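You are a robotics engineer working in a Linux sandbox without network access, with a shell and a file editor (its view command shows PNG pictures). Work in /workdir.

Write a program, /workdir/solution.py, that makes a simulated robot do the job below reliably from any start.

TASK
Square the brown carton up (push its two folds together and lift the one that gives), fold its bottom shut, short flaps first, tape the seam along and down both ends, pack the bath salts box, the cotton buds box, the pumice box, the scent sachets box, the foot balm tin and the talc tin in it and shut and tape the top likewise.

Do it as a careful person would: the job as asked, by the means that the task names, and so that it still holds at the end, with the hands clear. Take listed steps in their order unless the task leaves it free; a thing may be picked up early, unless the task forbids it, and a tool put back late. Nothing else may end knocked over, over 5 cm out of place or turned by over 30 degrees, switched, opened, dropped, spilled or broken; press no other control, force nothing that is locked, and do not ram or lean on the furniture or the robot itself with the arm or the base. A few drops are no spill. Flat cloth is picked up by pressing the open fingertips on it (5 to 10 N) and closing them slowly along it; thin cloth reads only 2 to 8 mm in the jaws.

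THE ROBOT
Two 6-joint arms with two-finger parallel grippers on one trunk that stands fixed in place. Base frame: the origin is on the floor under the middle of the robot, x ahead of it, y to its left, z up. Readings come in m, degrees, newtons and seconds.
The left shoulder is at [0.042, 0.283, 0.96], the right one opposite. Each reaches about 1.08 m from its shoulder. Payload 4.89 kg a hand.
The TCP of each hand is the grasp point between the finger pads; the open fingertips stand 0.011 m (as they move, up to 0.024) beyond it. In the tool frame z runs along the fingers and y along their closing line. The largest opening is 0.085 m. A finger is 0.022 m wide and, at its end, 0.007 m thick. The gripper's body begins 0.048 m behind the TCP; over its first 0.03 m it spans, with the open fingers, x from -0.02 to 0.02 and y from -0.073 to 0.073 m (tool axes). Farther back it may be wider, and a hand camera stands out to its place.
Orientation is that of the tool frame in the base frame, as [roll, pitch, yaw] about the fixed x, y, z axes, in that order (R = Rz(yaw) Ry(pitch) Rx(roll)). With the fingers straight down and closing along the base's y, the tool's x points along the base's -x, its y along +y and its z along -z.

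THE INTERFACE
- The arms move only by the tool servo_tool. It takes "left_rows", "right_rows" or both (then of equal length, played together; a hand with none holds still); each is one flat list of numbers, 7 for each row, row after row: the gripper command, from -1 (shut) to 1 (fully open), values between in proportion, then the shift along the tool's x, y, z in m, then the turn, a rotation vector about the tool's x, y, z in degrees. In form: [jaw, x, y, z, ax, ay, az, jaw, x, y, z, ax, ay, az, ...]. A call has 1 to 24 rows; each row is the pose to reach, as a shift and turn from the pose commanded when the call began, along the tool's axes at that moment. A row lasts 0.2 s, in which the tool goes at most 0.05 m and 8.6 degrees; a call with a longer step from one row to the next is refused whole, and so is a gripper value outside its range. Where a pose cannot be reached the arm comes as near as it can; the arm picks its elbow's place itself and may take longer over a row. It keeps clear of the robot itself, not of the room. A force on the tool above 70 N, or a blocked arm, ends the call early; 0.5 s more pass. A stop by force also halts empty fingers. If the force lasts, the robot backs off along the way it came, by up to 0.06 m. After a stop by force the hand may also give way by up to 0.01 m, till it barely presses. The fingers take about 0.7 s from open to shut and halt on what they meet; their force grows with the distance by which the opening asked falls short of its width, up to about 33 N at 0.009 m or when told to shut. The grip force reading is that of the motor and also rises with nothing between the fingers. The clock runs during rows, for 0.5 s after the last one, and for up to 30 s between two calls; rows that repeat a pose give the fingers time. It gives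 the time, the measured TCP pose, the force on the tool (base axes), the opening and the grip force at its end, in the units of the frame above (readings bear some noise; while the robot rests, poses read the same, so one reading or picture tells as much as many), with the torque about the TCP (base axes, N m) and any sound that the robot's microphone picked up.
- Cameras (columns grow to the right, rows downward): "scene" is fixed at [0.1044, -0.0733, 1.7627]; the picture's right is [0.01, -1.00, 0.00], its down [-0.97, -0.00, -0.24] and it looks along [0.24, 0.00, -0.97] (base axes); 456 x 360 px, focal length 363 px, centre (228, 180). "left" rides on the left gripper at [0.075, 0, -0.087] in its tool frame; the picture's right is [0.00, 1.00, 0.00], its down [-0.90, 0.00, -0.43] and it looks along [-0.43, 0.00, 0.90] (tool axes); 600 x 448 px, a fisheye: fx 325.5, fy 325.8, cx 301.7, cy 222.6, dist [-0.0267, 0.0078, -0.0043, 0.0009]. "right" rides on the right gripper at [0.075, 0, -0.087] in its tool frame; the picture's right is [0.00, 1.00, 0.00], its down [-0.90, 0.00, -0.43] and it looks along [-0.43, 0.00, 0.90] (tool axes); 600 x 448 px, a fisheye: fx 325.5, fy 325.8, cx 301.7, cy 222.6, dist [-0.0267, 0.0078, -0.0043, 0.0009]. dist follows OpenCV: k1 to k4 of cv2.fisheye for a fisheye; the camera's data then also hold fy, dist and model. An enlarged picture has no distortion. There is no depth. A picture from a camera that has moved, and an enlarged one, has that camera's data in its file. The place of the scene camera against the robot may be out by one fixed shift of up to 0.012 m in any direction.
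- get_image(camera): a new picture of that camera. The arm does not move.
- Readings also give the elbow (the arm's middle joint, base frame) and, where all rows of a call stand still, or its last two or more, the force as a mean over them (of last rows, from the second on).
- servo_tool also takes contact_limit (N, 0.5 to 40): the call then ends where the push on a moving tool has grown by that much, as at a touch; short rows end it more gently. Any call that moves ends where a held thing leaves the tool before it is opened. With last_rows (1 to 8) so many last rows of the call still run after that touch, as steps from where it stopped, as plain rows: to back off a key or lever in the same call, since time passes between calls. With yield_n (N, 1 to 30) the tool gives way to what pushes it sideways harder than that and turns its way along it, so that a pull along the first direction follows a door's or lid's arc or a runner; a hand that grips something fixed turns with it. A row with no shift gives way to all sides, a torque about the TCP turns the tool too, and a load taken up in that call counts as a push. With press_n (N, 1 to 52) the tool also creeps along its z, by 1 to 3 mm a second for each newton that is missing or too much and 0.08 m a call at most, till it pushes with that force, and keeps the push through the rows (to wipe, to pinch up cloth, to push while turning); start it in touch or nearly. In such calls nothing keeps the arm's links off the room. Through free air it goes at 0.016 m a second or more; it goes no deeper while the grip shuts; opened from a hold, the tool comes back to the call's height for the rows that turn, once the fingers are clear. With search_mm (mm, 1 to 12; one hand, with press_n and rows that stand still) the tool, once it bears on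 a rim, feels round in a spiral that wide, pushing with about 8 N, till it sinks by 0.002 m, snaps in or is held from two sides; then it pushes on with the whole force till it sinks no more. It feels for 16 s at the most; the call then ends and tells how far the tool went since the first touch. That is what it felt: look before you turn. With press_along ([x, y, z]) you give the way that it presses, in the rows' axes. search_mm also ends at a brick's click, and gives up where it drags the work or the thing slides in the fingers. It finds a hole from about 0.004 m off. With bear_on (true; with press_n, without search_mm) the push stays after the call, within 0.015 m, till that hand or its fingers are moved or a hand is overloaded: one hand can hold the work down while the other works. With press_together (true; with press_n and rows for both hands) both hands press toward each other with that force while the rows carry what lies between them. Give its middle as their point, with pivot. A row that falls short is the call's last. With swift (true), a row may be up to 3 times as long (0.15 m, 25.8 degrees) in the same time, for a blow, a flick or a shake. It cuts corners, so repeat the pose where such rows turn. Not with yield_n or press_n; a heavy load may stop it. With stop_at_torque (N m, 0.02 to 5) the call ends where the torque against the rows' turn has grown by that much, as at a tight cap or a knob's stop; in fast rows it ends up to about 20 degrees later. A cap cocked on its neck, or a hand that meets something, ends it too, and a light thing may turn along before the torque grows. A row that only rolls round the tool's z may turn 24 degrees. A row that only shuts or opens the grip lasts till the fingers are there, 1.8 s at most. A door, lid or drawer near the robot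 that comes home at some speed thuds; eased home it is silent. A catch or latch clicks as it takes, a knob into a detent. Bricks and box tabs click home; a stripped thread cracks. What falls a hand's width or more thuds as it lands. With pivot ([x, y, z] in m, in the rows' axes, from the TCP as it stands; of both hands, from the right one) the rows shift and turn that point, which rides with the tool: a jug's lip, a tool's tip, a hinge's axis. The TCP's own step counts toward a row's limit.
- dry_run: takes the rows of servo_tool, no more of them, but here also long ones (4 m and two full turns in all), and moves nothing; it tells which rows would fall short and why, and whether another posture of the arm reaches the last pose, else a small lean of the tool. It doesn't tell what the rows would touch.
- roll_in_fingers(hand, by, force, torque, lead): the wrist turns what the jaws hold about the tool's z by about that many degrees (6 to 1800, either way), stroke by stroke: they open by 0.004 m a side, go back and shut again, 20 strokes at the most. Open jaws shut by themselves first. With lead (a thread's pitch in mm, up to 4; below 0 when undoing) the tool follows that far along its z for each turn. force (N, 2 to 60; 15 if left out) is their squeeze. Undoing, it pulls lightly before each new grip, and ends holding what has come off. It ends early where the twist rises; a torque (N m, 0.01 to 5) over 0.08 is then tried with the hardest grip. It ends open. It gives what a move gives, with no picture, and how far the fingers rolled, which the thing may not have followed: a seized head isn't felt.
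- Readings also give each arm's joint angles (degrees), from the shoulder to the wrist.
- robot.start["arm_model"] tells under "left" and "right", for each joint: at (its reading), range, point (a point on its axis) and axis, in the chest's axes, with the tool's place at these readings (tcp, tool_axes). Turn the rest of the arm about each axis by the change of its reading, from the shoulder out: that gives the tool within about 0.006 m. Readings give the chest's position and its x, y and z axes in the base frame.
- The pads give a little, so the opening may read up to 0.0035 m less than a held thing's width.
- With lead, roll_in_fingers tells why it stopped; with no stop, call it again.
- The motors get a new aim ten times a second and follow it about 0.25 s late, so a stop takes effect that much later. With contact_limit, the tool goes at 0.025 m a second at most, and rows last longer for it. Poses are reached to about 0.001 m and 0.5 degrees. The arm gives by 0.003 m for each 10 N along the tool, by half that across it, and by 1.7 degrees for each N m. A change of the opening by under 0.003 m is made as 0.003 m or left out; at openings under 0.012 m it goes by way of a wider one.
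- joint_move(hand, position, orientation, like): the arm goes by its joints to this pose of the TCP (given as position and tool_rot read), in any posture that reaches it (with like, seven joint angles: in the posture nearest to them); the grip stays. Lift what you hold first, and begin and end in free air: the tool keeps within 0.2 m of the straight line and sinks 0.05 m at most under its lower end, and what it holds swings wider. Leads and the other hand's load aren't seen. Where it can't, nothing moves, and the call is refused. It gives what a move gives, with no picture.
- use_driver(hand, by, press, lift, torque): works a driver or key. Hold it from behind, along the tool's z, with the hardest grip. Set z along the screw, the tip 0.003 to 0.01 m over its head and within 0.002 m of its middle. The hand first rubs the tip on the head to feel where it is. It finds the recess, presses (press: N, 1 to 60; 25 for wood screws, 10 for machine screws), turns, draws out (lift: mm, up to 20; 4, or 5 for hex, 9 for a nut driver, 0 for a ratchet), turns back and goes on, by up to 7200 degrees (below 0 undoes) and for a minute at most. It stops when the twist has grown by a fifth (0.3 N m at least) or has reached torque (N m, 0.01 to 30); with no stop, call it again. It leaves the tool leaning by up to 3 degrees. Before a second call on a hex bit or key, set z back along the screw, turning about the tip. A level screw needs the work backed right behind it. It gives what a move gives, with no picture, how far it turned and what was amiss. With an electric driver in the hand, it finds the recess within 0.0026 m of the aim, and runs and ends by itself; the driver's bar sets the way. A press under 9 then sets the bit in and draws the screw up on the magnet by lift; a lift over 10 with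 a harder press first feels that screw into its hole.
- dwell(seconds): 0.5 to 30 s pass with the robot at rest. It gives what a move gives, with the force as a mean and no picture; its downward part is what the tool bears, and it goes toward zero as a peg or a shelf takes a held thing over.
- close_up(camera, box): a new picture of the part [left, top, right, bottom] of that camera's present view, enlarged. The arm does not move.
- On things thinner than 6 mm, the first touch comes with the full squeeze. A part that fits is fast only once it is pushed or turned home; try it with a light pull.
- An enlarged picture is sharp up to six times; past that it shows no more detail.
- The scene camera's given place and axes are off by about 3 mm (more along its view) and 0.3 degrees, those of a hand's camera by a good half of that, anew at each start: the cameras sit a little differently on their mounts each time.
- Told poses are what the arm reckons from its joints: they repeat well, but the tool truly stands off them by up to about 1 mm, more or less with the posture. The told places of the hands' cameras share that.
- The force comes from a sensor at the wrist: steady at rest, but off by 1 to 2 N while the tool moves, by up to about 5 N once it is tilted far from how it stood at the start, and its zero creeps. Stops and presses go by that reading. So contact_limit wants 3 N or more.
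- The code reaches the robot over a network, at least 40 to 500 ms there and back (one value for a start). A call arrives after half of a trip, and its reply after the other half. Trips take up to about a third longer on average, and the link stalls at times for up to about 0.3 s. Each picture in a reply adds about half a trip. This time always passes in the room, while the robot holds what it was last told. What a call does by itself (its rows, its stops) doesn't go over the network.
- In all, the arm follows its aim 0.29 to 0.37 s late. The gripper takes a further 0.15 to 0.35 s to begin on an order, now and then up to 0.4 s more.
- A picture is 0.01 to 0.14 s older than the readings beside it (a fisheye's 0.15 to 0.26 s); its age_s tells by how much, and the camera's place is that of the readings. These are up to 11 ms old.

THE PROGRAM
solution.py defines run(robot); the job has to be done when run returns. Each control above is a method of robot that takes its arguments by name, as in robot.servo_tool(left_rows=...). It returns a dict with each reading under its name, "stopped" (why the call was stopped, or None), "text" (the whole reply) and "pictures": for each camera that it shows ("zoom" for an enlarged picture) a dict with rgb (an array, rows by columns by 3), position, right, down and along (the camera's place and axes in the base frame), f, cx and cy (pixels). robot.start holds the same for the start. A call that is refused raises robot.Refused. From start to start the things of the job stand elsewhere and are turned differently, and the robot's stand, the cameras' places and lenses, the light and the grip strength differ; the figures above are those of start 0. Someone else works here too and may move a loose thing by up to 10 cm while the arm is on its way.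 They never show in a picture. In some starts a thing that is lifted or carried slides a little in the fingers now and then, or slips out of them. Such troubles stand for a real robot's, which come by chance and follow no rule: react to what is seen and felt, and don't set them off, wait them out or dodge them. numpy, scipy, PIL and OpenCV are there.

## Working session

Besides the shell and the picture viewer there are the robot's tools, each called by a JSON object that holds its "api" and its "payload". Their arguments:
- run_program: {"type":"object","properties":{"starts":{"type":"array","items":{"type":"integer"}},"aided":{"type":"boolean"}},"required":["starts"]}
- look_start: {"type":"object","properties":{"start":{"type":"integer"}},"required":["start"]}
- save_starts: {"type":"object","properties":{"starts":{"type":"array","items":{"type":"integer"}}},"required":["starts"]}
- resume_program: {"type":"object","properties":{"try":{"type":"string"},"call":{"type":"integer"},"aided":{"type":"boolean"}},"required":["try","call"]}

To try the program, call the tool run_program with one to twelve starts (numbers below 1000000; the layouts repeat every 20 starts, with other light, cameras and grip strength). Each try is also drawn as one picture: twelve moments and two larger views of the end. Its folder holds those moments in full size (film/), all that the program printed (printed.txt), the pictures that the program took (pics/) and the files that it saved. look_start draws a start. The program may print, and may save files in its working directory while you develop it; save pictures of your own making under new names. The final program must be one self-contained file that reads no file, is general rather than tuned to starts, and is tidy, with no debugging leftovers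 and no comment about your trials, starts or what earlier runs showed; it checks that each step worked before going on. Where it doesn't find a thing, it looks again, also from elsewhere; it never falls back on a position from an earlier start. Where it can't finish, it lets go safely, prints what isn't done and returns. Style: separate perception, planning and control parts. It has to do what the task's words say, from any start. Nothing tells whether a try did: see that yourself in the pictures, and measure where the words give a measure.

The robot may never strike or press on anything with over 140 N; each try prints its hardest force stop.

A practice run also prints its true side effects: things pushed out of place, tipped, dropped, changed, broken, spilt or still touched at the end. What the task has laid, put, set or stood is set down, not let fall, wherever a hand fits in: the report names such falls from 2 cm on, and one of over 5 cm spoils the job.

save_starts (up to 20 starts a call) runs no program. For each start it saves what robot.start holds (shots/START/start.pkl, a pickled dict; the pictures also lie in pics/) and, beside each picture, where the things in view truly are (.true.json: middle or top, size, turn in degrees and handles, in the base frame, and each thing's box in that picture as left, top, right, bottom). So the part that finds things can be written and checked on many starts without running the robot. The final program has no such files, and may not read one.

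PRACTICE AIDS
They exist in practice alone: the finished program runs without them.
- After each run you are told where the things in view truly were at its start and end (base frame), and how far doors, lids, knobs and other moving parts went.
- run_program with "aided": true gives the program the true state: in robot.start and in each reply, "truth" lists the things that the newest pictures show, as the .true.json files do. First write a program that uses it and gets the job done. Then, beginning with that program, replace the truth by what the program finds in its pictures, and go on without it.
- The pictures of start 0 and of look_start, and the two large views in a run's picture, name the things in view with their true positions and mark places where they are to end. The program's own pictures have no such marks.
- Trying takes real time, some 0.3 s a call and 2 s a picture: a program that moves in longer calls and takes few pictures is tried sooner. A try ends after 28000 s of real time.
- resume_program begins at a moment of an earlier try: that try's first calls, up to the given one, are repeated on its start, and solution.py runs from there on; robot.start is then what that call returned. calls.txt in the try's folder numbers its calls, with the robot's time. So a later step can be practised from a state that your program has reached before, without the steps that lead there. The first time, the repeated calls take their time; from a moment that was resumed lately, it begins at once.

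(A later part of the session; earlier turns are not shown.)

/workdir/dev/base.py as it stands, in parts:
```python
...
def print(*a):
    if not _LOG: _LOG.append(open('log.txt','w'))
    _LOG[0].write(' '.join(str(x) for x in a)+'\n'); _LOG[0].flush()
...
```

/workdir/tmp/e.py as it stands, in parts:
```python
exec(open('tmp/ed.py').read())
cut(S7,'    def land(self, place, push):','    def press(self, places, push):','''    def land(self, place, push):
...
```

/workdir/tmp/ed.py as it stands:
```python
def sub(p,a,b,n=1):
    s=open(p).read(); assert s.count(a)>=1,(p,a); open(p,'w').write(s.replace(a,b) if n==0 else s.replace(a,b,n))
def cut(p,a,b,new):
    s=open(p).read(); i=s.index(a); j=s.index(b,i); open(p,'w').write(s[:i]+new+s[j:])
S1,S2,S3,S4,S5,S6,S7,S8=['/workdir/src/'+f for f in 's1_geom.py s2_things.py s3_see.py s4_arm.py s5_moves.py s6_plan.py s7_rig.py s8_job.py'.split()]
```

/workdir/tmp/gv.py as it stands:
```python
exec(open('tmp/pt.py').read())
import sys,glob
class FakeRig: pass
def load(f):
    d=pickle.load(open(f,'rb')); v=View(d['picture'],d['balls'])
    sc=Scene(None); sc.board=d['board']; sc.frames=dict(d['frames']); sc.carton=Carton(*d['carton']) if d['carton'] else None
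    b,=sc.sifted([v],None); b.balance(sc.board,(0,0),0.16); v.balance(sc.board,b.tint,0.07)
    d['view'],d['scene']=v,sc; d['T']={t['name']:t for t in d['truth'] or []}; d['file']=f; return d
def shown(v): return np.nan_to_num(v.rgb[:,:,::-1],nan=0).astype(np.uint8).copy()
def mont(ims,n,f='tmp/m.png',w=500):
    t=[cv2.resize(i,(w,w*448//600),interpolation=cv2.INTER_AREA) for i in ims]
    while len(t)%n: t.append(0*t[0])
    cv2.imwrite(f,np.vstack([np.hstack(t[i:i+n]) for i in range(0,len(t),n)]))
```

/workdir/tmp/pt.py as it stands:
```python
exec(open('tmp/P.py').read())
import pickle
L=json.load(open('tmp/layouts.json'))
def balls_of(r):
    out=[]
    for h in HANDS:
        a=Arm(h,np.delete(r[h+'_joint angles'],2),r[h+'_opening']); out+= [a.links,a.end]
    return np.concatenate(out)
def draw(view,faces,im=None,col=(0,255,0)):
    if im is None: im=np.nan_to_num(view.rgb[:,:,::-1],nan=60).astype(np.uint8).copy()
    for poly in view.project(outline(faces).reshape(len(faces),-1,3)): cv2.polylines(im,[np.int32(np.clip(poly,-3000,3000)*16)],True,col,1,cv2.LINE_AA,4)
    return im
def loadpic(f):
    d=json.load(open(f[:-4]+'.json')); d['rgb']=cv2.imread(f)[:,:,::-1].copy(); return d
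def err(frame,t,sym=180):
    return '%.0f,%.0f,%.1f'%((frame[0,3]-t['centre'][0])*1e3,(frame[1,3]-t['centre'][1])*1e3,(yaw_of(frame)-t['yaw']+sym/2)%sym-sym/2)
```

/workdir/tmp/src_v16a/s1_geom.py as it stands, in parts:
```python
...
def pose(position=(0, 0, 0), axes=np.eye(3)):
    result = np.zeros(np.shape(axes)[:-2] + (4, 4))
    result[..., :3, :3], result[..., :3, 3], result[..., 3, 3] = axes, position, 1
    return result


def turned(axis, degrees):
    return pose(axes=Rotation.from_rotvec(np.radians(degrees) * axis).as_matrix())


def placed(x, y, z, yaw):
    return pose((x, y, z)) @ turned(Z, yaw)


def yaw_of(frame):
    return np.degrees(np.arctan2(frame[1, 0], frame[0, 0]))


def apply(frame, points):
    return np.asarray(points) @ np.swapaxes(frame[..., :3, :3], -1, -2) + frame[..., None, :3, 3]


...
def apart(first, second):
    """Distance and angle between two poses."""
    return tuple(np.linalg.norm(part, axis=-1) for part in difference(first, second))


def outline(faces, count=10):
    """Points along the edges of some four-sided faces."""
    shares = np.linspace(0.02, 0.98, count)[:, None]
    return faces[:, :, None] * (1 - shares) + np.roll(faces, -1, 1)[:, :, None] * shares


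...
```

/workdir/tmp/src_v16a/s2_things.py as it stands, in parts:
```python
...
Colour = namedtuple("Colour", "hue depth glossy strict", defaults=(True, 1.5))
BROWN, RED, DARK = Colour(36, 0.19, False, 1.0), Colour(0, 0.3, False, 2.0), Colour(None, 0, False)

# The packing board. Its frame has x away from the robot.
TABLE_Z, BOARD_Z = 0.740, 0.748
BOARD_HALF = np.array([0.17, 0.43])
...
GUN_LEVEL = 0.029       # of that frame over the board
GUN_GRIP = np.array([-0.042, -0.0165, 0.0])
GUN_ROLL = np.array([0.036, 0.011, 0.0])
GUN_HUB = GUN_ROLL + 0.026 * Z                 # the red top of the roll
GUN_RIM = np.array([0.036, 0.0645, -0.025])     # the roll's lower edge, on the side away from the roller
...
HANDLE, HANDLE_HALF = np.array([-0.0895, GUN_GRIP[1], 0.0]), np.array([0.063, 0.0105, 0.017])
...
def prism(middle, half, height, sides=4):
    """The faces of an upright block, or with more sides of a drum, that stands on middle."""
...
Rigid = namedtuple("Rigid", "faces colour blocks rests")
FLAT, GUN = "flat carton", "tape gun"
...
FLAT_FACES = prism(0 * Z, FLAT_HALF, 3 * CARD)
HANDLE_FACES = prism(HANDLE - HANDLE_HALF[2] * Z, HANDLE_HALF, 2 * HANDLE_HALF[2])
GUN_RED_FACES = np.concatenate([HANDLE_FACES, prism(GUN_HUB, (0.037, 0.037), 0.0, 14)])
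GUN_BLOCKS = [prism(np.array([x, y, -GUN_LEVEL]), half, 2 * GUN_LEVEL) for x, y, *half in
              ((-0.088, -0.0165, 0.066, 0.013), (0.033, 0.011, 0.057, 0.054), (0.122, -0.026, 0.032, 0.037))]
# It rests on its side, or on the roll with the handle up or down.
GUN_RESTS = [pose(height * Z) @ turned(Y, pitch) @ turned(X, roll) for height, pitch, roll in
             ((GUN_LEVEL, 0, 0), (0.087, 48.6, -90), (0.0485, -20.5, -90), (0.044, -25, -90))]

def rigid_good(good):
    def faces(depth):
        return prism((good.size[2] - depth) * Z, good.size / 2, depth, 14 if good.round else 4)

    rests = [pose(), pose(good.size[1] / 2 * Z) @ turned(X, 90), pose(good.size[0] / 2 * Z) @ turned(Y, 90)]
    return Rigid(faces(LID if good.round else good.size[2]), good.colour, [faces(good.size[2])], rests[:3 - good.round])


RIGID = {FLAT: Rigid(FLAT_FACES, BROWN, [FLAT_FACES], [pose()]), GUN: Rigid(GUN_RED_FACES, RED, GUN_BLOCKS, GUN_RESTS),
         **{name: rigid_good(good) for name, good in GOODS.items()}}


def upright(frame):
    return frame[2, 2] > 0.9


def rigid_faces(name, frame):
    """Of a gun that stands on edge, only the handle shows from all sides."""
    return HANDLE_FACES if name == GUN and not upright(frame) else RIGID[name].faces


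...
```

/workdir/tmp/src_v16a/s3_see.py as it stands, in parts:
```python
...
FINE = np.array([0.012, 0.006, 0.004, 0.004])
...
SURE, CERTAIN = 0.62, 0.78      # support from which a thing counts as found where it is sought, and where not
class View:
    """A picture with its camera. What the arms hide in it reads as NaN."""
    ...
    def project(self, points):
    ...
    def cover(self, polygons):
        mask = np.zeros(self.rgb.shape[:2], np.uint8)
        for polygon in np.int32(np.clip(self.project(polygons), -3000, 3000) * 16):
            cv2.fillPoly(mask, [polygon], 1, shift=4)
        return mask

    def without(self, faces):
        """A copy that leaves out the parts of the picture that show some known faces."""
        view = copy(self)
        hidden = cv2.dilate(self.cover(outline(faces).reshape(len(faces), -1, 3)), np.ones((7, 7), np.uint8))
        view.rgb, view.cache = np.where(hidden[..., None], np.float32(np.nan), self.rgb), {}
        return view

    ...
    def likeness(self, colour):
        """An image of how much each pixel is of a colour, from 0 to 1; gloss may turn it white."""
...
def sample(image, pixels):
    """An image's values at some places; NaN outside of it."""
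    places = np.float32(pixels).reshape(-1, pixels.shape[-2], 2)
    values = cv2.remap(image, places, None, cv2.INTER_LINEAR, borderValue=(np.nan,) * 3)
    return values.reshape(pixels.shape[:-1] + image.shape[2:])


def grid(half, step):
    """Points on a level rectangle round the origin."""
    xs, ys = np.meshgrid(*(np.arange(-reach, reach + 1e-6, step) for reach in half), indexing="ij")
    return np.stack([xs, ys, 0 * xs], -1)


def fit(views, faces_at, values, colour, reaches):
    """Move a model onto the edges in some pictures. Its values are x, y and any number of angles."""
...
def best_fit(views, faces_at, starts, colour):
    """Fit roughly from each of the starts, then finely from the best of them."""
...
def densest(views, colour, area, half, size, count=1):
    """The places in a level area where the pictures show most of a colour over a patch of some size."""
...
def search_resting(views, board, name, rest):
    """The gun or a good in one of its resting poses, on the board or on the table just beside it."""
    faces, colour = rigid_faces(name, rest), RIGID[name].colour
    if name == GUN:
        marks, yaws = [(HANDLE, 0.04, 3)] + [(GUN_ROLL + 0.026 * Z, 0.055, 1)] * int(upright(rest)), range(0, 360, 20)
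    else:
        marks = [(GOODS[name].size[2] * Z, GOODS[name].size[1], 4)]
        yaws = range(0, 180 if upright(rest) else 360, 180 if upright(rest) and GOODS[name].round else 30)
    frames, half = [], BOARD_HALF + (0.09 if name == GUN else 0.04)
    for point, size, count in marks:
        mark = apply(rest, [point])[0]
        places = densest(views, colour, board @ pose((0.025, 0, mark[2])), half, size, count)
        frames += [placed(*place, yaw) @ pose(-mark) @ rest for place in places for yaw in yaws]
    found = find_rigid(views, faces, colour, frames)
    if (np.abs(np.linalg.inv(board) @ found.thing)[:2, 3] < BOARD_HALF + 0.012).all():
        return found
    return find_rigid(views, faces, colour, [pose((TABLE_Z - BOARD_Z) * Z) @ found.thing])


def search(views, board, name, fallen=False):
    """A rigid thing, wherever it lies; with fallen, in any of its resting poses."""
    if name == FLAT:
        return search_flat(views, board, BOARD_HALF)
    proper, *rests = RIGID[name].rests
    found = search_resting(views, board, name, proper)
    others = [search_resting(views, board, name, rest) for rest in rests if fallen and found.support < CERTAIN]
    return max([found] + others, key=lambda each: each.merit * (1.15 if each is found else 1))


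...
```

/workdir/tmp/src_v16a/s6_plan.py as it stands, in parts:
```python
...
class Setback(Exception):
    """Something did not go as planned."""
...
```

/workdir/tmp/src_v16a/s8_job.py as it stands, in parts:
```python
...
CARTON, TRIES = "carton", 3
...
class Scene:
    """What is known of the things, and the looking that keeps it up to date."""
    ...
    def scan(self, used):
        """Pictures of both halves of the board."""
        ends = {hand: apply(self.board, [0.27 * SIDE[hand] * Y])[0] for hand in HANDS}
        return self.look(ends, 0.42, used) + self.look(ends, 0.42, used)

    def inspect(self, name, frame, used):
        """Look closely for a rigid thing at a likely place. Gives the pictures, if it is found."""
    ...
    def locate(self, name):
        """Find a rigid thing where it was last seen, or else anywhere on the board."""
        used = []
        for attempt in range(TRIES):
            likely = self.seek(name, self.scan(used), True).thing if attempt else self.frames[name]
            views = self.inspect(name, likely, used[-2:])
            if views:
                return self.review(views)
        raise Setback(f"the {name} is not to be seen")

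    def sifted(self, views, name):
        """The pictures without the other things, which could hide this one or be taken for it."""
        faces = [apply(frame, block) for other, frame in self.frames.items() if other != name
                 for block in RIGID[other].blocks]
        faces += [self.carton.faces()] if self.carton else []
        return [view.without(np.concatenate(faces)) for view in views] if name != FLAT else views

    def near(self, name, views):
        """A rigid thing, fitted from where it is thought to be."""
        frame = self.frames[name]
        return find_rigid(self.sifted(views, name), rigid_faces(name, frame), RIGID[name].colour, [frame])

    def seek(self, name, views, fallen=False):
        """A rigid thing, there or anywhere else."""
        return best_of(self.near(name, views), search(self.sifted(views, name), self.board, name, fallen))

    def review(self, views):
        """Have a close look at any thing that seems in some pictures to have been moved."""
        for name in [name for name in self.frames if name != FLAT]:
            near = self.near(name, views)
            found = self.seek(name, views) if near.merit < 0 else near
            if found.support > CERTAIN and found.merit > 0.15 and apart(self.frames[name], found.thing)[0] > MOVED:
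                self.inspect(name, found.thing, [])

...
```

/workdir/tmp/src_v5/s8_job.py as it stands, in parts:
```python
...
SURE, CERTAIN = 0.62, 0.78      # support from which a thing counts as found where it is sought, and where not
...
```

View /workdir/tmp/m.png

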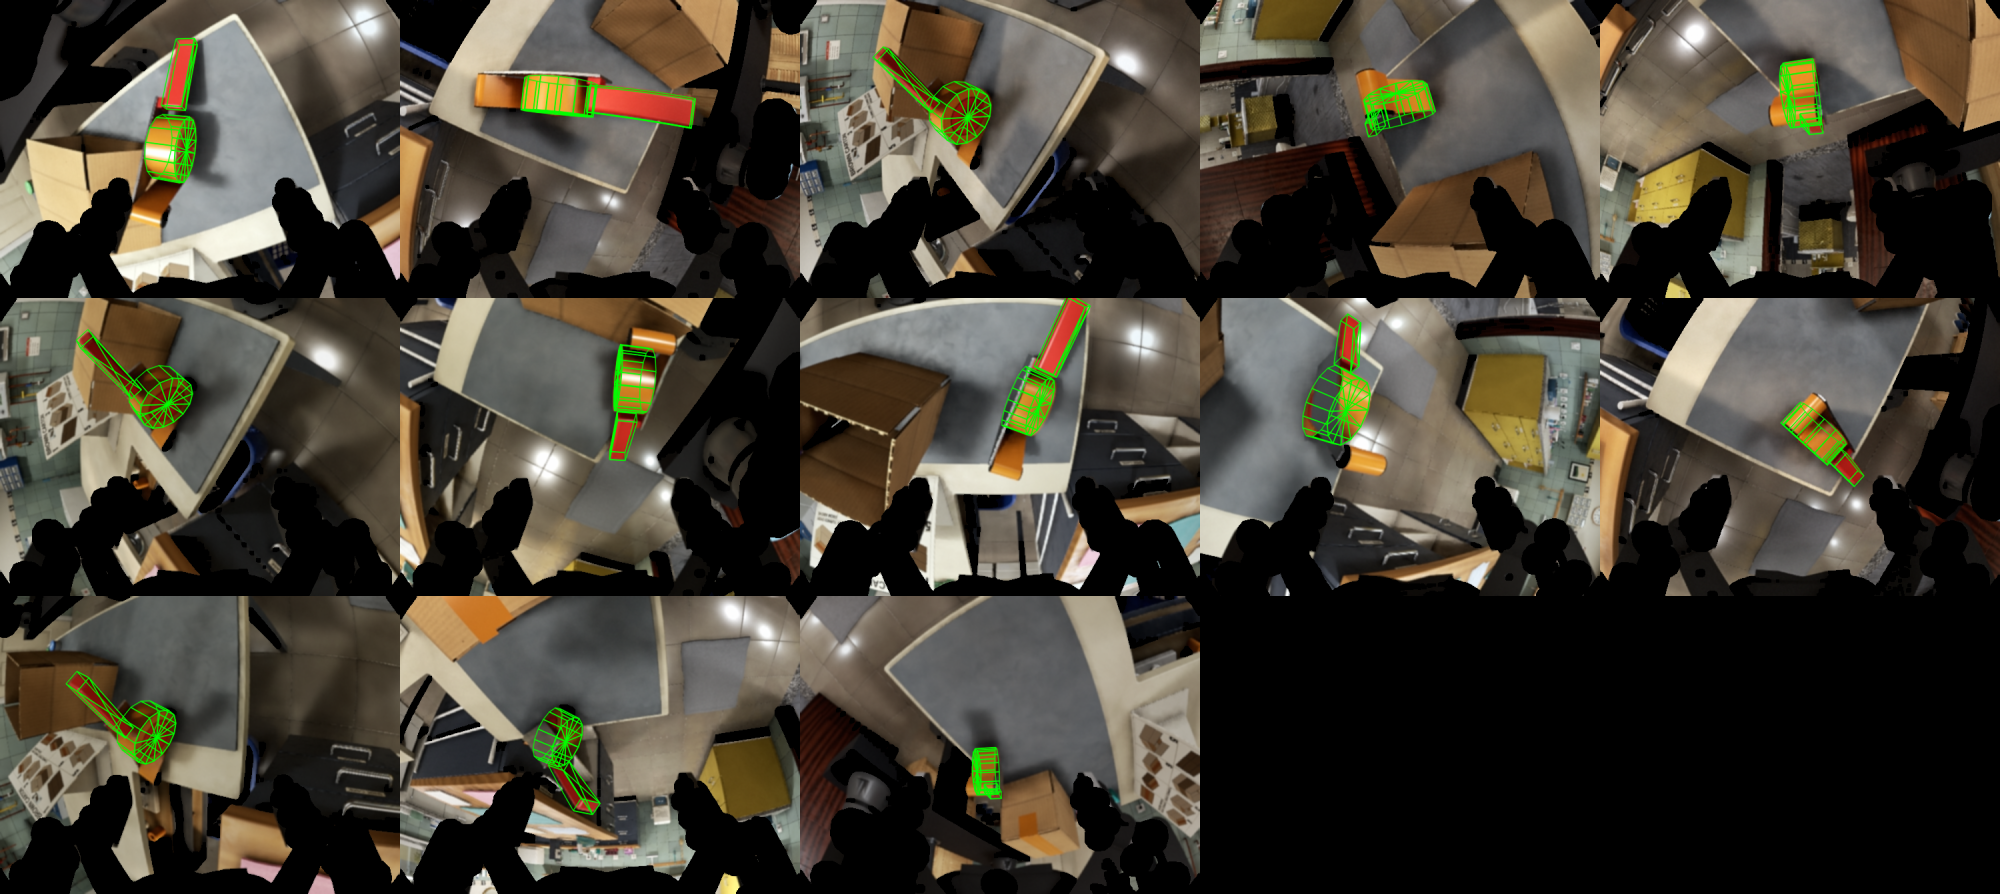

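```bash
cd /workdir; cat > tmp/geval.py <<'E'
exec(open('tmp/gv.py').read())
if len(sys.argv)>1 and sys.argv[1]!='-': exec(open(sys.argv[1]).read())
sets=pickle.load(open('tmp/gsets.pkl','rb')); tally=[]; ims=[]
for r,g,fr,p in sets:
    ds=[load('%s/v%04d.pkl'%(r,n)) for n in g]; sc=ds[-1]['scene']; t0=time.time()
    sc.frames={k:v for k,v in sc.frames.items() if k!=FLAT}
    vs=sc.sifted([d['view'] for d in ds],GUN); f=search(vs,sc.board,GUN,True)
    e=np.linalg.norm(apply(f.thing,[GUN_GRIP,HANDLE,GUN_ROLL])-apply(fr,[GUN_GRIP,HANDLE,GUN_ROLL]),axis=-1)*1e3; a=apart(f.thing,fr)[1]
    ok=e.max()<15 and a<10; k=('good' if ok else 'FALSE') if f.support>SURE else ('weak' if ok else 'miss')
    tally.append((len(g),k))
    if k!='good' or '-v' in sys.argv:
        print(r[5:],g,'p%.0f'%p,k,'sup %.2f merit %.2f err %s %.0f up %.1f %.1fs'%(f.support,f.merit,e.round(),a,f.thing[2,2],time.time()-t0))
        if len(g)==2 and k!='good':
            for d,v in zip(ds,vs): ims.append(draw(v,apply(f.thing,rigid_faces(GUN,f.thing)),shown(v)//2+shown(d['view'])//2))
import collections; print(sorted(collections.Counter(tally).items()))
if ims: mont(ims[:24],6,w=333)
E
OMP_NUM_THREADS=1 python3 tmp/geval.py -
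```

```text
047_start1 [55, 57] p55 FALSE sup 0.74 merit 0.99 err [245. 286. 167.] 81 up 0.0 1.8s
047_start4 [150, 153] p-28 miss sup 0.60 merit 0.55 err [17. 17. 18.] 3 up 0.0 2.0s
047_start4 [161, 163] p-28 weak sup 0.60 merit 0.57 err [ 8. 11.  5.] 5 up 0.0 2.2s
049_start1 [116, 118] p1 miss sup 0.54 merit 0.53 err [ 76. 159. 111.] 156 up 0.0 2.2s
049_start1 [120, 121, 124, 125] p1 miss sup 0.46 merit 0.45 err [34. 51. 21.] 21 up 0.0 2.8s
049_start1 [128, 130] p1 miss sup 0.40 merit 0.17 err [55. 67. 41.] 25 up 0.0 2.3s
049_start1 [132, 133, 135, 136] p1 miss sup 0.55 merit 0.55 err [117.  59. 271.] 178 up 0.0 2.5s
049_start1 [170, 171, 173, 174] p-29 miss sup 0.54 merit 0.72 err [19. 18. 20.] 5 up 0.0 2.6s
049_start1 [176, 178] p-29 miss sup 0.47 merit 0.31 err [15. 15. 17.] 5 up 0.0 1.8s
049_start1 [188, 191] p-29 miss sup 0.58 merit 0.68 err [22. 21. 23.] 5 up 0.0 1.9s
049_start4 [146, 148] p-27 miss sup 0.61 merit 0.89 err [143. 192.  59.] 77 up 0.0 2.1s
068_start96 [162, 164] p38 FALSE sup 0.78 merit 0.36 err [103. 144. 108.] 70 up 0.0 1.5s
068_start96 [183, 186] p35 miss sup 0.49 merit 0.38 err [36. 42. 49.] 31 up 0.0 1.8s
068_start96 [199, 200, 203, 204] p-23 weak sup 0.55 merit 0.42 err [5. 7. 3.] 3 up 0.0 2.2s
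[((2, 'FALSE'), 2), ((2, 'good'), 28), ((2, 'miss'), 7), ((2, 'weak'), 1), ((4, 'good'), 8), ((4, 'miss'), 3), ((4, 'weak'), 1)]
```

```bash
cd /workdir; cat > tmp/var1.py <<'E'
import os
MODE=os.environ.get('MODE','red')
AMBER=Colour(15,float(os.environ.get('DEPTH',0.4)),bool(int(os.environ.get('GLOSS',0))),0.5)
ROLL_FACES=prism(GUN_ROLL-0.024*Z,(0.0535,0.0535),0.048,14)
STANDING=np.concatenate([HANDLE_FACES,ROLL_FACES]) if MODE!='red' else HANDLE_FACES
COL=RED if MODE=='red' else AMBER
def rigid_faces(name, frame):
    return STANDING if name == GUN and not upright(frame) else RIGID[name].faces
def standing(x,y,yaw,pitch):
    return placed(x,y,BOARD_Z+0.052,yaw)@turned(Y,pitch)@turned(X,-90)@pose(-GUN_ROLL)
def without(self, faces, sparing=None):
    view = copy(self)
    hidden = cv2.dilate(self.cover(outline(faces).reshape(len(faces), -1, 3)), np.ones((7, 7), np.uint8))
    if sparing: hidden &= 1-cv2.dilate(np.uint8(self.likeness(sparing)>0.8),np.ones((21,21),np.uint8))
    view.rgb, view.cache = np.where(hidden[..., None], np.float32(np.nan), self.rgb), {}
    return view
View.without=without
def sifted(self, views, name):
    faces = [apply(frame, block) for other, frame in self.frames.items() if other != name for block in RIGID[other].blocks]
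    if self.carton: views=[v.without(self.carton.faces(),RED if name==GUN else None) for v in views]
    return [view.without(np.concatenate(faces)) for view in views] if faces else views
Scene.sifted=sifted
def search_standing(views,board):
    rolls=densest(views,AMBER,board@pose((0.025,0,0.06)),BOARD_HALF+0.09,0.06,4)
    starts=[(x,y,yaw,pitch) for x,y,_ in rolls for yaw in range(0,360,10) for pitch in range(-30,60,12)]
    pts=HANDLE+np.linspace(-0.05,0.05,5)[:,None]*X
    P=np.array([apply(standing(*s),pts) for s in starts])
    red=np.nansum([sample(cv2.blur(np.nan_to_num(v.likeness(RED)),(15,15)),v.project(P)) for v in views],(0,2))
    best=np.concatenate([i*len(red)//4+np.argsort(-r)[:4] for i,r in enumerate(red.reshape(4,-1))])
    f=best_fit(views,lambda v:apply(standing(*v),STANDING),[starts[i] for i in best],COL)
    return f._replace(thing=standing(*f.thing))
def search(views, board, name, fallen=False):
    found = search_resting(views, board, name, RIGID[name].rests[0])
    return max([found,search_standing(views,board)], key=lambda each: each.merit * (1.15 if each is found else 1))
E
export OMP_NUM_THREADS=1; (MODE=red python3 tmp/geval.py tmp/var1.py > tmp/o1.txt 2>&1 &  MODE=amber python3 tmp/geval.py tmp/var1.py > tmp/o2.txt 2>&1; wait); cat tmp/o1.txt; echo; cat tmp/o2.txt
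```

```text
046_start4 [122, 125] p49 FALSE sup 0.87 merit 1.25 err [209. 300.  78.] 171 up 0.0 0.8s
047_start4 [54, 56] p48 FALSE sup 0.68 merit 0.75 err [146. 187.  75.] 65 up 0.0 1.0s
047_start8 [54, 56] p49 FALSE sup 0.67 merit 0.55 err [ 73. 108.  11.] 46 up 0.0 1.0s
068_start96 [162, 164] p38 miss sup 0.44 merit 0.26 err [125. 174.  79.] 97 up 0.0 0.9s
068_start96 [199, 200, 203, 204] p-23 weak sup 0.55 merit 0.48 err [3. 3. 4.] 2 up 0.0 1.3s
[((2, 'FALSE'), 3), ((2, 'good'), 34), ((2, 'miss'), 1), ((4, 'good'), 11), ((4, 'weak'), 1)]

046_start4 [114, 116] p49 FALSE sup 0.65 merit 2.23 err [ 97.  50. 190.] 174 up 0.0 1.1s
047_start1 [55, 57] p55 miss sup 0.56 merit 1.92 err [ 97. 152.   5.] 73 up 0.0 1.1s
047_start4 [54, 56] p48 miss sup 0.61 merit 1.47 err [46. 71.  2.] 32 up 0.0 1.1s
047_start8 [54, 56] p49 miss sup 0.61 merit 1.22 err [57. 89.  3.] 42 up 0.0 1.0s
068_start96 [162, 164] p38 miss sup 0.60 merit 0.17 err [101. 132. 163.] 158 up 1.0 0.9s
068_start96 [183, 186] p35 weak sup 0.61 merit 1.29 err [4. 4. 5.] 1 up 0.0 1.0s
[((2, 'FALSE'), 1), ((2, 'good'), 32), ((2, 'miss'), 4), ((2, 'weak'), 1), ((4, 'good'), 12)]
```

```bash
cd /workdir; cat > tmp/g2.py <<'E'
exec(open('tmp/gv.py').read()); exec(open('tmp/var1.py').read())
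sets=pickle.load(open('tmp/gsets.pkl','rb')); ims=[]
for r,g,fr,p in sets:
    if (r[5:],g[0]) not in (('046_start4',122),('046_start4',114),('047_start4',54),('047_start8',54),('047_start1',55),('068_start96',183)): continue
    ds=[load('%s/v%04d.pkl'%(r,n)) for n in g]; sc=ds[-1]['scene']
    vs=sc.sifted([d['view'] for d in ds],GUN); c=apply(fr,[GUN_ROLL])[0]
    t=fit(vs,lambda v:apply(standing(*v),STANDING),(c[0],c[1],yaw_of(fr),p),COL,FINE); f=search_standing(vs,sc.board)
    print(r,g,'truth start: %.2f %.2f'%t[1:],'found %.2f %.2f'%f[1:],[np.round((x-c)[:2]*1e3) for x in densest(vs,AMBER,sc.board@pose((0.025,0,0.06)),BOARD_HALF+0.09,0.06,4)])
    for d,v in zip(ds,vs): ims.append(draw(v,apply(fr,HANDLE_FACES),draw(v,apply(f.thing,STANDING),shown(v)//2+shown(d['view'])//2),(255,255,0)))
mont(ims,4)
E
MODE=red python3 tmp/g2.py;  MODE=amber python3 tmp/g2.py
```

```text
runs/046_start4 [114, 116] truth start: 0.86 1.28 found 0.87 1.32 [array([-205.,  -56.]), array([-175.,  -46.]), array([-30.,  -6.]), array([-60., -16.])]
runs/046_start4 [122, 125] truth start: 0.87 0.91 found 0.87 1.25 [array([-30.,  -6.]), array([-0., -1.]), array([30.,  9.]), array([60., 15.])]
runs/047_start1 [55, 57] truth start: 0.82 1.13 found 0.82 1.14 [array([-47.,  -4.]), array([-17.,   1.]), array([-77.,  -4.]), array([53., -9.])]
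runs/047_start4 [54, 56] truth start: 0.85 1.21 found 0.68 0.75 [array([-39., -23.]), array([-99., -48.]), array([-129.,  -58.]), array([-69., -38.])]
runs/047_start8 [54, 56] truth start: 0.77 1.12 found 0.67 0.55 [array([-40., -11.]), array([-115.,  -26.]), array([-70., -16.]), array([-145.,  -30.])]
runs/068_start96 [183, 186] truth start: 0.72 0.89 found 0.74 0.92 [array([ -6., -15.]), array([29., 70.]), array([-1., 15.]), array([ -11., -135.])]
runs/046_start4 [114, 116] truth start: 0.88 2.33 found 0.65 2.23 [array([-205.,  -56.]), array([-175.,  -46.]), array([-30.,  -6.]), array([-60., -16.])]
runs/046_start4 [122, 125] truth start: 0.84 1.40 found 0.84 1.41 [array([-30.,  -6.]), array([-0., -1.]), array([30.,  9.]), array([60., 15.])]
runs/047_start1 [55, 57] truth start: 0.73 1.87 found 0.56 1.92 [array([-47.,  -4.]), array([-17.,   1.]), array([-77.,  -4.]), array([53., -9.])]
runs/047_start4 [54, 56] truth start: 0.68 1.55 found 0.61 1.47 [array([-39., -23.]), array([-99., -48.]), array([-129.,  -58.]), array([-69., -38.])]
runs/047_start8 [54, 56] truth start: 0.74 1.82 found 0.61 1.22 [array([-40., -11.]), array([-115.,  -26.]), array([-70., -16.]), array([-145.,  -30.])]
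runs/068_start96 [183, 186] truth start: 0.61 1.30 found 0.61 1.29 [array([ -6., -15.]), array([29., 70.]), array([-1., 15.]), array([ -11., -135.])]
```

View /workdir/tmp/m.png

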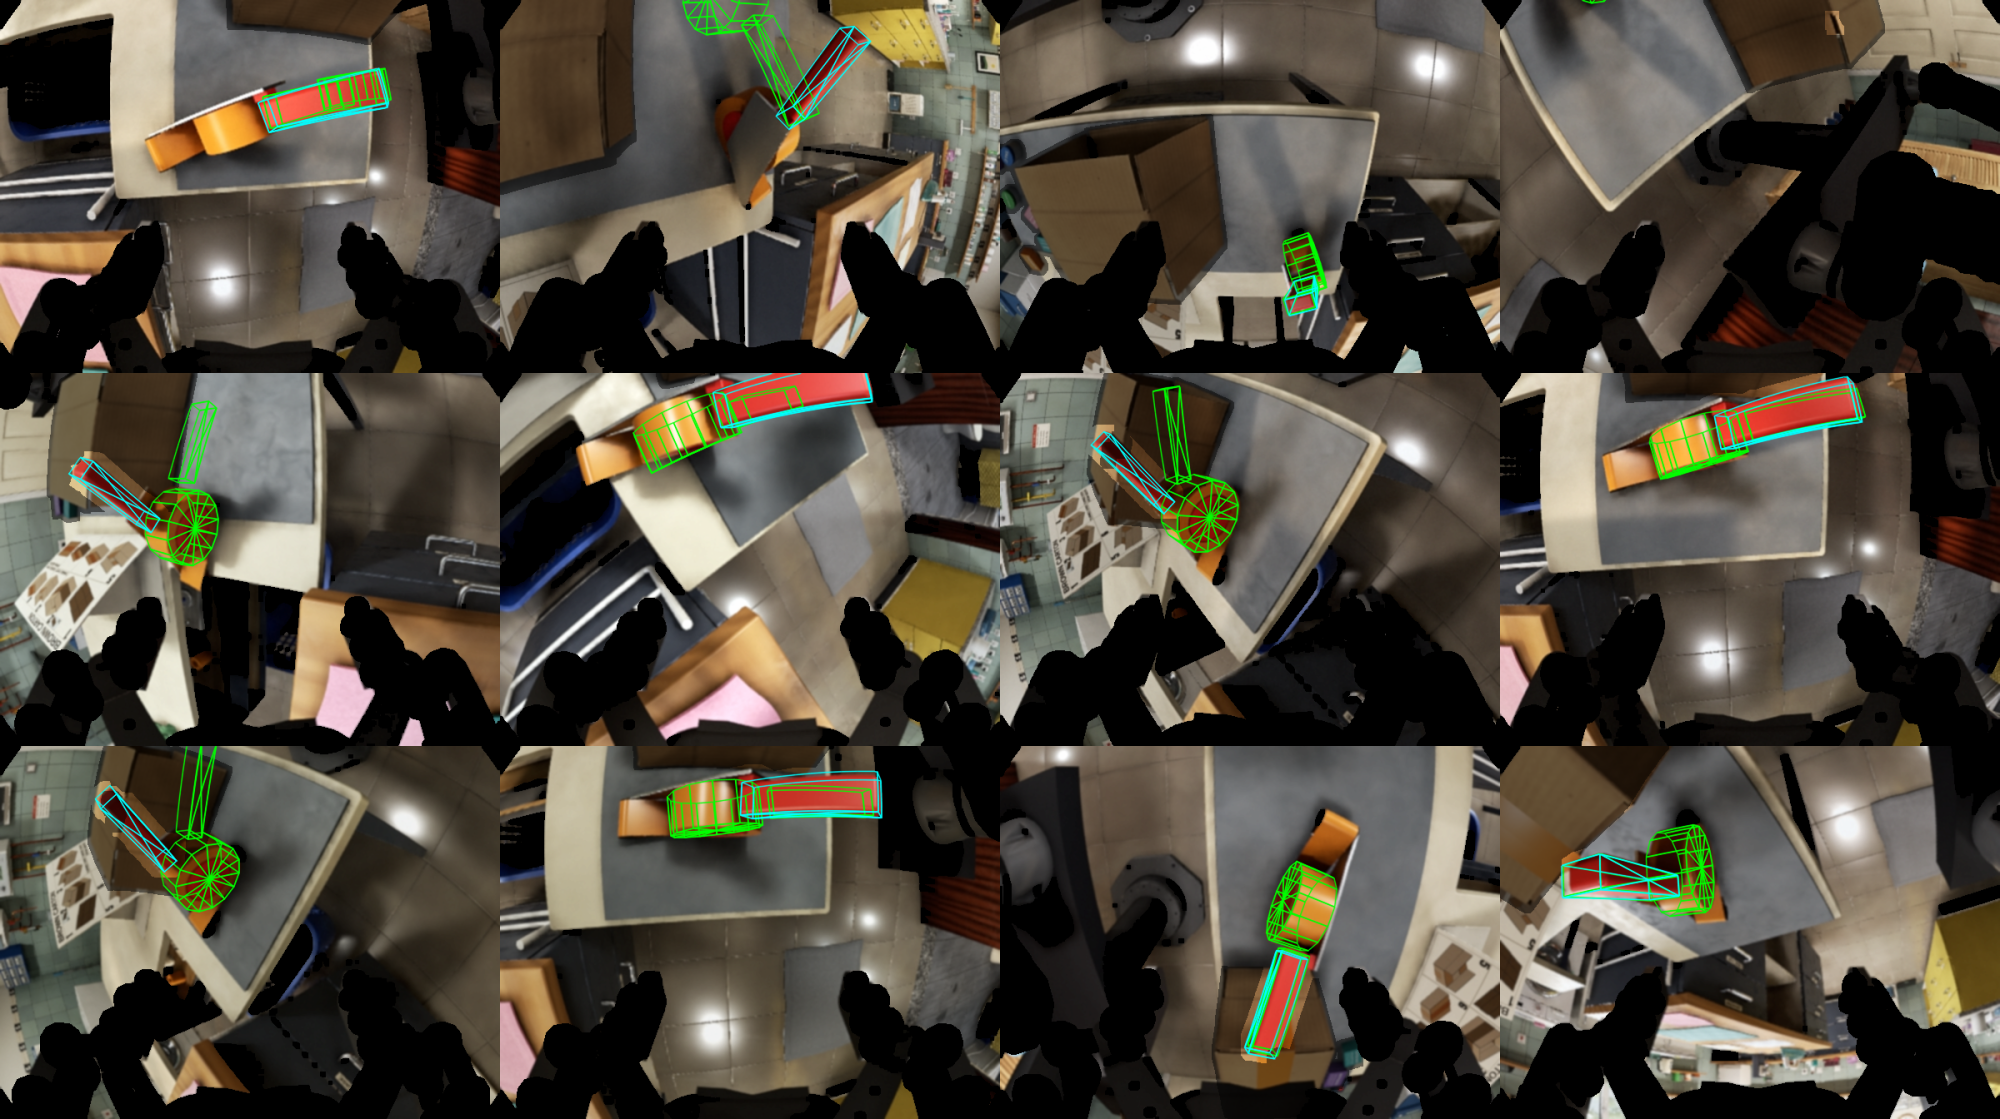

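```bash
cd /workdir; cat > tmp/var2.py <<'E'
exec(open('tmp/var1.py').read())
ORANGE=Colour(28,0.3,False,2.0)
NB=int(os.environ.get('NB',8))
def shown_at(views,colour,points):
    return np.nansum([sample(view.likeness(colour),view.project(points))-0.4 for view in views],0).mean(-1)
def search_standing(views,board):
    rolls=densest(views,ORANGE,board@pose((0.025,0,0.085)),BOARD_HALF+0.09,0.03,24)
    turns=list(product(range(0,360,10),range(-30,60,12)))
    marks=apply(np.array([standing(0,0,*t) for t in turns]),HANDLE+np.linspace(-0.055,0.055,6)[:,None]*X)
    top=np.array([(0,0,0),(0.02,0,0),(-0.02,0,0),(0,0.02,0),(0,-0.02,0)])
    score=np.array([shown_at(views,RED,marks+r*(X+Y))+0.5*shown_at(views,ORANGE,(r+top)[None]) for r in rolls])
    best=np.argsort(-score.max(1))[:NB]
    starts=[(*rolls[i][:2],*turns[np.argmax(score[i])]) for i in best]
    f=best_fit(views,lambda v:apply(standing(*v),STANDING),starts,COL)
    return f._replace(thing=standing(*f.thing))
E
export OMP_NUM_THREADS=1; (MODE=red NB=8 python3 tmp/geval.py tmp/var2.py > tmp/o1.txt 2>&1 &  MODE=red NB=3 python3 tmp/geval.py tmp/var2.py > tmp/o2.txt 2>&1; wait); cat tmp/o1.txt; echo; cat tmp/o2.txt
```

```text
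068_start96 [162, 164] p38 miss sup 0.60 merit 0.17 err [101. 132. 163.] 158 up 1.0 1.0s
068_start96 [199, 200, 203, 204] p-23 weak sup 0.55 merit 0.48 err [3. 3. 4.] 2 up 0.0 1.4s
[((2, 'good'), 37), ((2, 'miss'), 1), ((4, 'good'), 11), ((4, 'weak'), 1)]

068_start96 [162, 164] p38 miss sup 0.60 merit 0.17 err [101. 132. 163.] 158 up 1.0 0.9s
068_start96 [199, 200, 203, 204] p-23 weak sup 0.54 merit 0.48 err [3. 3. 4.] 2 up 0.0 1.3s
[((2, 'good'), 37), ((2, 'miss'), 1), ((4, 'good'), 11), ((4, 'weak'), 1)]
```

```bash
cd /workdir; cat > tmp/e60.py <<'E'
exec(open('tmp/ed.py').read())
sub(S2,'''BROWN, RED, DARK = Colour(36, 0.19, False, 1.0), Colour(0, 0.3, False, 2.0), Colour(None, 0, False)
''','''BROWN, DARK = Colour(36, 0.19, False, 1.0), Colour(None, 0, False)
RED, ORANGE = Colour(0, 0.3, False, 2.0), Colour(28, 0.3, False, 2.0)
''')
sub(S2,'''GUN_ROLL = np.array([0.036, 0.011, 0.0])
''','''GUN_ROLL, ROLL_RADIUS = np.array([0.036, 0.011, 0.0]), 0.052
''')
cut(S2,'# It rests on its side, or on the roll with','\n\ndef rigid_good','''

def on_roll(board, x, y, yaw, pitch):
    """The frame of a gun that stands on edge, with its roll at a place on the board or beside it."""
    over = np.max(np.abs(apply(np.linalg.inv(board), [(x, y, BOARD_Z)])[0, :2]) - BOARD_HALF)
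    level = np.interp(over, (0, 0.025), (BOARD_Z, TABLE_Z))
    return placed(x, y, level + ROLL_RADIUS, yaw) @ turned(Y, pitch) @ turned(X, -90) @ pose(-GUN_ROLL)
''')
sub(S2,'''RIGID = {FLAT: Rigid(FLAT_FACES, BROWN, [FLAT_FACES], [pose()]), GUN: Rigid(GUN_RED_FACES, RED, GUN_BLOCKS, GUN_RESTS),
''','''RIGID = {FLAT: Rigid(FLAT_FACES, BROWN, [FLAT_FACES], [pose()]),
         GUN: Rigid(GUN_RED_FACES, RED, GUN_BLOCKS, [pose(GUN_LEVEL * Z)]),
''')
sub(S3,'''    def without(self, faces):
        """A copy that leaves out the parts of the picture that show some known faces."""
        view = copy(self)
        hidden = cv2.dilate(self.cover(outline(faces).reshape(len(faces), -1, 3)), np.ones((7, 7), np.uint8))
''','''    def without(self, faces, sparing=None):
        """A copy that leaves out the parts of the picture that show some known faces, but not those of one colour."""
        view = copy(self)
        hidden = cv2.dilate(self.cover(outline(faces).reshape(len(faces), -1, 3)), np.ones((7, 7), np.uint8))
        if sparing:
            hidden &= 1 - cv2.dilate(np.uint8(self.likeness(sparing) > 0.8), np.ones((21, 21), np.uint8))
''')
sub(S3,'''    faces, colour = rigid_faces(name, rest), RIGID[name].colour
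    if name == GUN:
        marks, yaws = [(HANDLE, 0.04, 3)] + [(GUN_ROLL + 0.026 * Z, 0.055, 1)] * int(upright(rest)), range(0, 360, 20)
''','''    faces, colour = RIGID[name].faces, RIGID[name].colour
    if name == GUN:
        marks, yaws = [(HANDLE, 0.04, 3), (GUN_HUB, 0.055, 1)], range(0, 360, 20)
''')
sub(S3,'''def search(views, board, name, fallen=False):''','''def search_standing(views, board):
    """The gun on edge: its handle is sought all round each place that is of the roll's colour."""
    def shown(colour, points):
        return np.nansum([sample(view.likeness(colour), view.project(points)) - 0.4 for view in views], 0).mean(-1)

    turns, rated = list(product(range(0, 360, 10), range(-30, 60, 12))), []
    handles = apply(np.array([on_roll(board, *board[:2, 3], *turn) for turn in turns]),
                    HANDLE + np.linspace(-0.055, 0.055, 6)[:, None] * X)
    for roll in densest(views, ORANGE, board @ pose((0.025, 0, 0.085)), BOARD_HALF + 0.09, 0.03, 24):
        red = shown(RED, handles + (roll - board[:3, 3]) * (X + Y))
        orange = shown(ORANGE, roll + grid((0.015, 0.015), 0.015)).mean()
        rated.append((red.max() + orange / 2, (*roll[:2], *turns[np.argmax(red)])))
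    starts = [start for _, start in sorted(rated)[-6:]]
    found = best_fit(views, lambda values: apply(on_roll(board, *values), HANDLE_FACES), starts, RED)
    return found._replace(thing=on_roll(board, *found.thing))


def search(views, board, name, fallen=False):''')
sub(S3,'''if fallen and found.support < CERTAIN]
''','''if fallen and found.support < CERTAIN]
    others += [search_standing(views, board)] if fallen and name == GUN else []
''')
cut(S8,'        used = []\n        for attempt in range(TRIES):\n            likely = self.seek','        raise Setback(f"the {name} is not to be seen")','''        used, lost = [], False
        for _ in range(TRIES + 1):
            likely = self.seek(name, self.scan(used), True).thing if lost else self.frames[name]
            views = self.inspect(name, likely, used[-2:])
            lost = not views
            if views and apart(likely, self.frames[name])[0] < 0.06:       # well within the pictures
                return self.review(views)
''')
cut(S8,'        faces = [apply(frame, block) for other, frame in self.frames.items() if other != name','\n    def near(','''        if self.carton:
            views = [view.without(self.carton.faces(), RED if name == GUN else None) for view in views]
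        faces = [apply(frame, block) for other, frame in self.frames.items() if other != name
                 for block in RIGID[other].blocks]
        return [view.without(np.concatenate(faces)) for view in views] if name != FLAT else views
''')
E
python3 tmp/e60.py; export OMP_NUM_THREADS=1; python3 tmp/geval.py -; sed -n '/def sifted/,/def near/p' src/s8_job.py; sed -n '/^GUN_BLOCKS/,/^def rigid_good/p' src/s2_things.py; cat tmp/fake.py
```

```text
    def sifted(self, views, name):
        """The pictures without the other things, which could hide this one or be taken for it."""
        if self.carton:
            views = [view.without(self.carton.faces(), RED if name == GUN else None) for view in views]
        faces = [apply(frame, block) for other, frame in self.frames.items() if other != name
                 for block in RIGID[other].blocks]
        return [view.without(np.concatenate(faces)) for view in views] if name != FLAT else views

    def near(self, name, views):
GUN_BLOCKS = [prism(np.array([x, y, -GUN_LEVEL]), half, 2 * GUN_LEVEL) for x, y, *half in
              ((-0.088, -0.0165, 0.066, 0.013), (0.033, 0.011, 0.057, 0.054), (0.122, -0.026, 0.032, 0.037))]


def on_roll(board, x, y, yaw, pitch):
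    """The frame of a gun that stands on edge, with its roll at a place on the board or beside it."""
    over = np.max(np.abs(apply(np.linalg.inv(board), [(x, y, BOARD_Z)])[0, :2]) - BOARD_HALF)
    level = np.interp(over, (0, 0.025), (BOARD_Z, TABLE_Z))
    return placed(x, y, level + ROLL_RADIUS, yaw) @ turned(Y, pitch) @ turned(X, -90) @ pose(-GUN_ROLL)


def rigid_good(good):
"""Kinematics-only dry run of the job's planning with perfect perception."""
exec(open('tmp/pt.py').read())
import sys,traceback
BF=json.load(open('tmp/bf.json'))
def layout(k):
    T=L[str(k)]; B=np.array(BF[str(k)]['board']); fr={FLAT:np.array(BF[str(k)]['flat'])}
    if k in (6,10): B=placed(0.672,0.099,BOARD_Z,-45)
    fr[GUN]=placed(*T['red tape gun']['centre'],T['red tape gun']['yaw']) if 'red tape gun' in T else B@placed(0.002,0.327,0.029,-2)
    for n in GOODS: fr[n]=placed(*T[n]['centre'][:2],T[n]['foot_top_z'][0],T[n]['yaw'])
    return B,fr
class Fake:
    class Refused(Exception): pass
    def __init__(s,k):
        s.start=pickle.load(open(f'shots/{k}/start.pkl','rb')); s.t=0; s.calls=0
        s.q={h:np.delete(s.start[h+'_joint angles'],2) for h in HANDS}; s.T={h:pose(s.start[h+'_position'],Rotation.from_euler('xyz',s.start[h+'_tool_rot'],degrees=True).as_matrix()) for h in HANDS}; s.o=dict.fromkeys(HANDS,0.085); s.worst=1
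    def servo_tool(s,**kw):
        rows={h:np.reshape(kw[h+'_rows'],(-1,7)) for h in HANDS if h+'_rows' in kw}; s.calls+=1
        for h,R in rows.items():
            assert len(R)<=24; T0=s.T[h]
            for r in R:
                T=T0@pose(r[1:4],Rotation.from_rotvec(r[4:],degrees=True).as_matrix()); d,a=apart(s.T[h],T); assert d<0.05 and a<8.6,(d,a); assert -1<=r[0]<=1
                c=[inverse(h,T,b) for b in(1,-1)]; q=min(c,key=lambda q:np.nan_to_num(np.abs(q-s.q[h]).max(),nan=999))
                if not np.abs(q-s.q[h]).max()<40: print('   JUMP',h,s.q[h],q)
                if np.isfinite(q).all(): s.q[h]=q
                s.T[h]=T; s.o[h]=(r[0]+1)*0.0425
        s.t+=0.2*len(R)+0.8
        r=dict(stopped=None,text='')
        for h in HANDS:
            r.update({h+'_position':s.T[h][:3,3],h+'_tool_rot':Rotation.from_matrix(s.T[h][:3,:3]).as_euler('xyz',degrees=True),h+'_joint angles':np.insert(s.q[h],2,0),h+'_opening':max(s.o[h],HANDLE_WIDTH if h=='left' else 0),h+'_ft_force':[0,0,0]})
        return r
def dry(k,verbose=True,body=None):
    B,fr=layout(k); fake=Fake(k); job=Job(fake); sc=job.scene; rig=job.rig; T0=time.time()
    def say(*a):
        if verbose: print('  %5.0f %4.0f'%(fake.t,time.time()-T0),*a,flush=True)
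    rig.view=lambda *a:None
    def survey():
        rig.play([{hand: moved(key, max(0.0, 1.12 - key.tool[2, 3]) * Z) for hand, key in rig.aim.items()}]); rig.travel(dict.fromkeys(HANDS,PARKED),sc.boxes()); sc.board=B; sc.frames[FLAT]=fr[FLAT]
        ends,used={hand: apply(B,[0.27*SIDE[hand]*Y])[0] for hand in HANDS},[]; sc.look(ends,0.42,used); sc.look(ends,0.42,used); sc.frames.update(fr); sc.places=dict(fr)
    sc.survey=survey
    sc.locate=lambda n:sc.look(dict.fromkeys(HANDS if n==FLAT else ['left' if n==GUN else 'right'],sc.frames[n][:3,3]),0.4,[])
    sc.confirm=lambda *a:True; sc.confirm_carton=sc.near=lambda *a:None
    def lc(): sc.look(dict.fromkeys(HANDS,sc.carton.frame()[:3,3]),0.42,[]); sc.doubts=[]; return []
    sc.locate_carton=lc; sc.view=lambda c:None
    job.squeeze=lambda f:15; rig.picture=lambda c:None; globals()['View']=lambda *a:None; globals()['Gauge']=lambda *a:type('G',(),{'slide':lambda s,v:pose()})(); rig.holds=lambda h:True; globals()['tape_seen']=lambda *a:[1]
    Roller.press=lambda s,places,push:s.go(places,push)
    play=rig.play
    def fplay(rows,step=ROW_SHIFT,rest=0,touch=None):
        play(rows,step,rest,touch); return touch==4
    rig.play=fplay
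    rig.force=lambda h,c=[0]:np.zeros(3)
    carry=job.carry
    def fcarry(end,style):
        f=np.linalg.inv(B)@end.frame(); say('carry roll',end.roll,'to %.0f %.0f %.0f'%(f[0,3]*1e3,f[1,3]*1e3,yaw_of(f)),np.int32(list(style.values())).tolist(),'room %.0f'%(1e3*clearance([pose()],[carry_option(sc.carton,end,style)],sc.boxes(CARTON))[0,0])); carry(end,style)
    job.carry=fcarry
    drag=job.drag
    def fdrag(n,s): say('drag',s); drag(n,s)
    job.drag=fdrag
    po=job.pick_option
    def fpo(frame,options,*without,own=None):
        o,r=choose(frame,options,sc.boxes(*without),own); say(sys._getframe(1).f_code.co_name,'room %.0f'%(r*1e3),options.index(o) if len(options)==1 else [i for i,x in enumerate(options) if x is o],o.bends); return po(frame,options,*without,own=own)
    job.pick_option=fpo
    global plan_packing
    pp=plan_packing
    def fpp(name,*a):
        r=pp(name,*a); sys._getframe(2).f_code.co_name=='take_good' and say('pack',name,list(r[0].bends),'room %.0f'%(r[2]*1e3),'lean %.0f'%np.degrees(np.arcsin(-r[0].style.tool[0,2]))); return r
    plan_packing=fpp
    gc=job.get_clear
    def fgc(): say('SETBACK',traceback.format_exc().splitlines()[-1],[f.name for f in traceback.extract_tb(sys.exc_info()[2])][1:]); gc()
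    job.get_clear=fgc
    if body: r=body(job); plan_packing=pp; return r
    job.run(); plan_packing=pp
    print(k,'sim %.0f s, %d calls, cpu %.0f s; gun lean %.0f'%(fake.t,fake.calls,time.time()-T0,np.degrees(np.arccos(abs(job.gun_grip[2,2])))),flush=True)
if __name__=='__main__':
    for k in sys.argv[1:]: print('start',k); dry(int(k))Traceback (most recent call last):
  File "/workdir/tmp/geval.py", line 7, in <module>
    vs=sc.sifted([d['view'] for d in ds],GUN); f=search(vs,sc.board,GUN,True)
  File "/workdir/src/s8_job.py", line 126, in sifted
    return [view.without(np.concatenate(faces)) for view in views] if name != FLAT else views
                         ~~~~~~~~~~~~~~^^^^^^^
ValueError: need at least one array to concatenate
```

```bash
cd /workdir; cat > tmp/e61.py <<'E'
exec(open('tmp/ed.py').read())
cut(S8,'        if self.carton:\n            views = [view.without','\n    def near(','''        faces = [apply(frame, block) for other, frame in self.frames.items() if other != name
                 for block in RIGID[other].blocks]
        faces += [self.carton.faces()] if self.carton else []
        sparing = RED if name == GUN else None      # a raised handle may show in front of them
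        return [view.without(np.concatenate(faces), sparing) for view in views] if name != FLAT else views
''')
E
python3 tmp/e61.py; cat > tmp/g3.py <<'E'
exec(open('tmp/gv.py').read())
import random; fs=sorted(glob.glob('runs/0[56]*/v00[0-4]*.pkl')); random.seed(0); random.shuffle(fs); out=[]
for f in fs[:500]:
    try: d=load(f)
    except Exception: continue
    sc,v=d['scene'],d['view']; n='scent sachets box'
    if n not in sc.frames: continue
    m=v.cover(outline(apply(sc.frames[n],RIGID[n].faces)).reshape(8,-1,3))>0; l=v.likeness(RED)[m]; l=l[np.isfinite(l)]
    if len(l)>300: out.append(((l>0.8).mean(),np.median(l),f))
out.sort(); print(len(out),np.percentile([o[0] for o in out],(50,75,90,100)),np.percentile([o[1] for o in out],(50,90,100))); print(out[-3:])
E
export OMP_NUM_THREADS=1; (python3 tmp/geval.py - > tmp/o1.txt 2>&1 & python3 tmp/g3.py > tmp/o2.txt 2>&1; wait); cat tmp/o1.txt tmp/o2.txt
```

```text
068_start96 [162, 164] p38 miss sup 0.60 merit 0.17 err [101. 132. 163.] 158 up 1.0 1.0s
068_start96 [199, 200, 203, 204] p-23 weak sup 0.55 merit 0.49 err [3. 3. 4.] 2 up 0.0 1.4s
[((2, 'good'), 37), ((2, 'miss'), 1), ((4, 'good'), 11), ((4, 'weak'), 1)]
213 [0.    0.016 0.113 0.502] [0.159 0.362 0.808]
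[(np.float64(0.43809744064138145), np.float32(0.7444581), 'runs/054_start63/v0043.pkl'), (np.float64(0.48272365966420633), np.float32(0.77461743), 'runs/056_start63/v0043.pkl'), (np.float64(0.5015576323987538), np.float32(0.80823356), 'runs/055_start70/v0036.pkl')]
```

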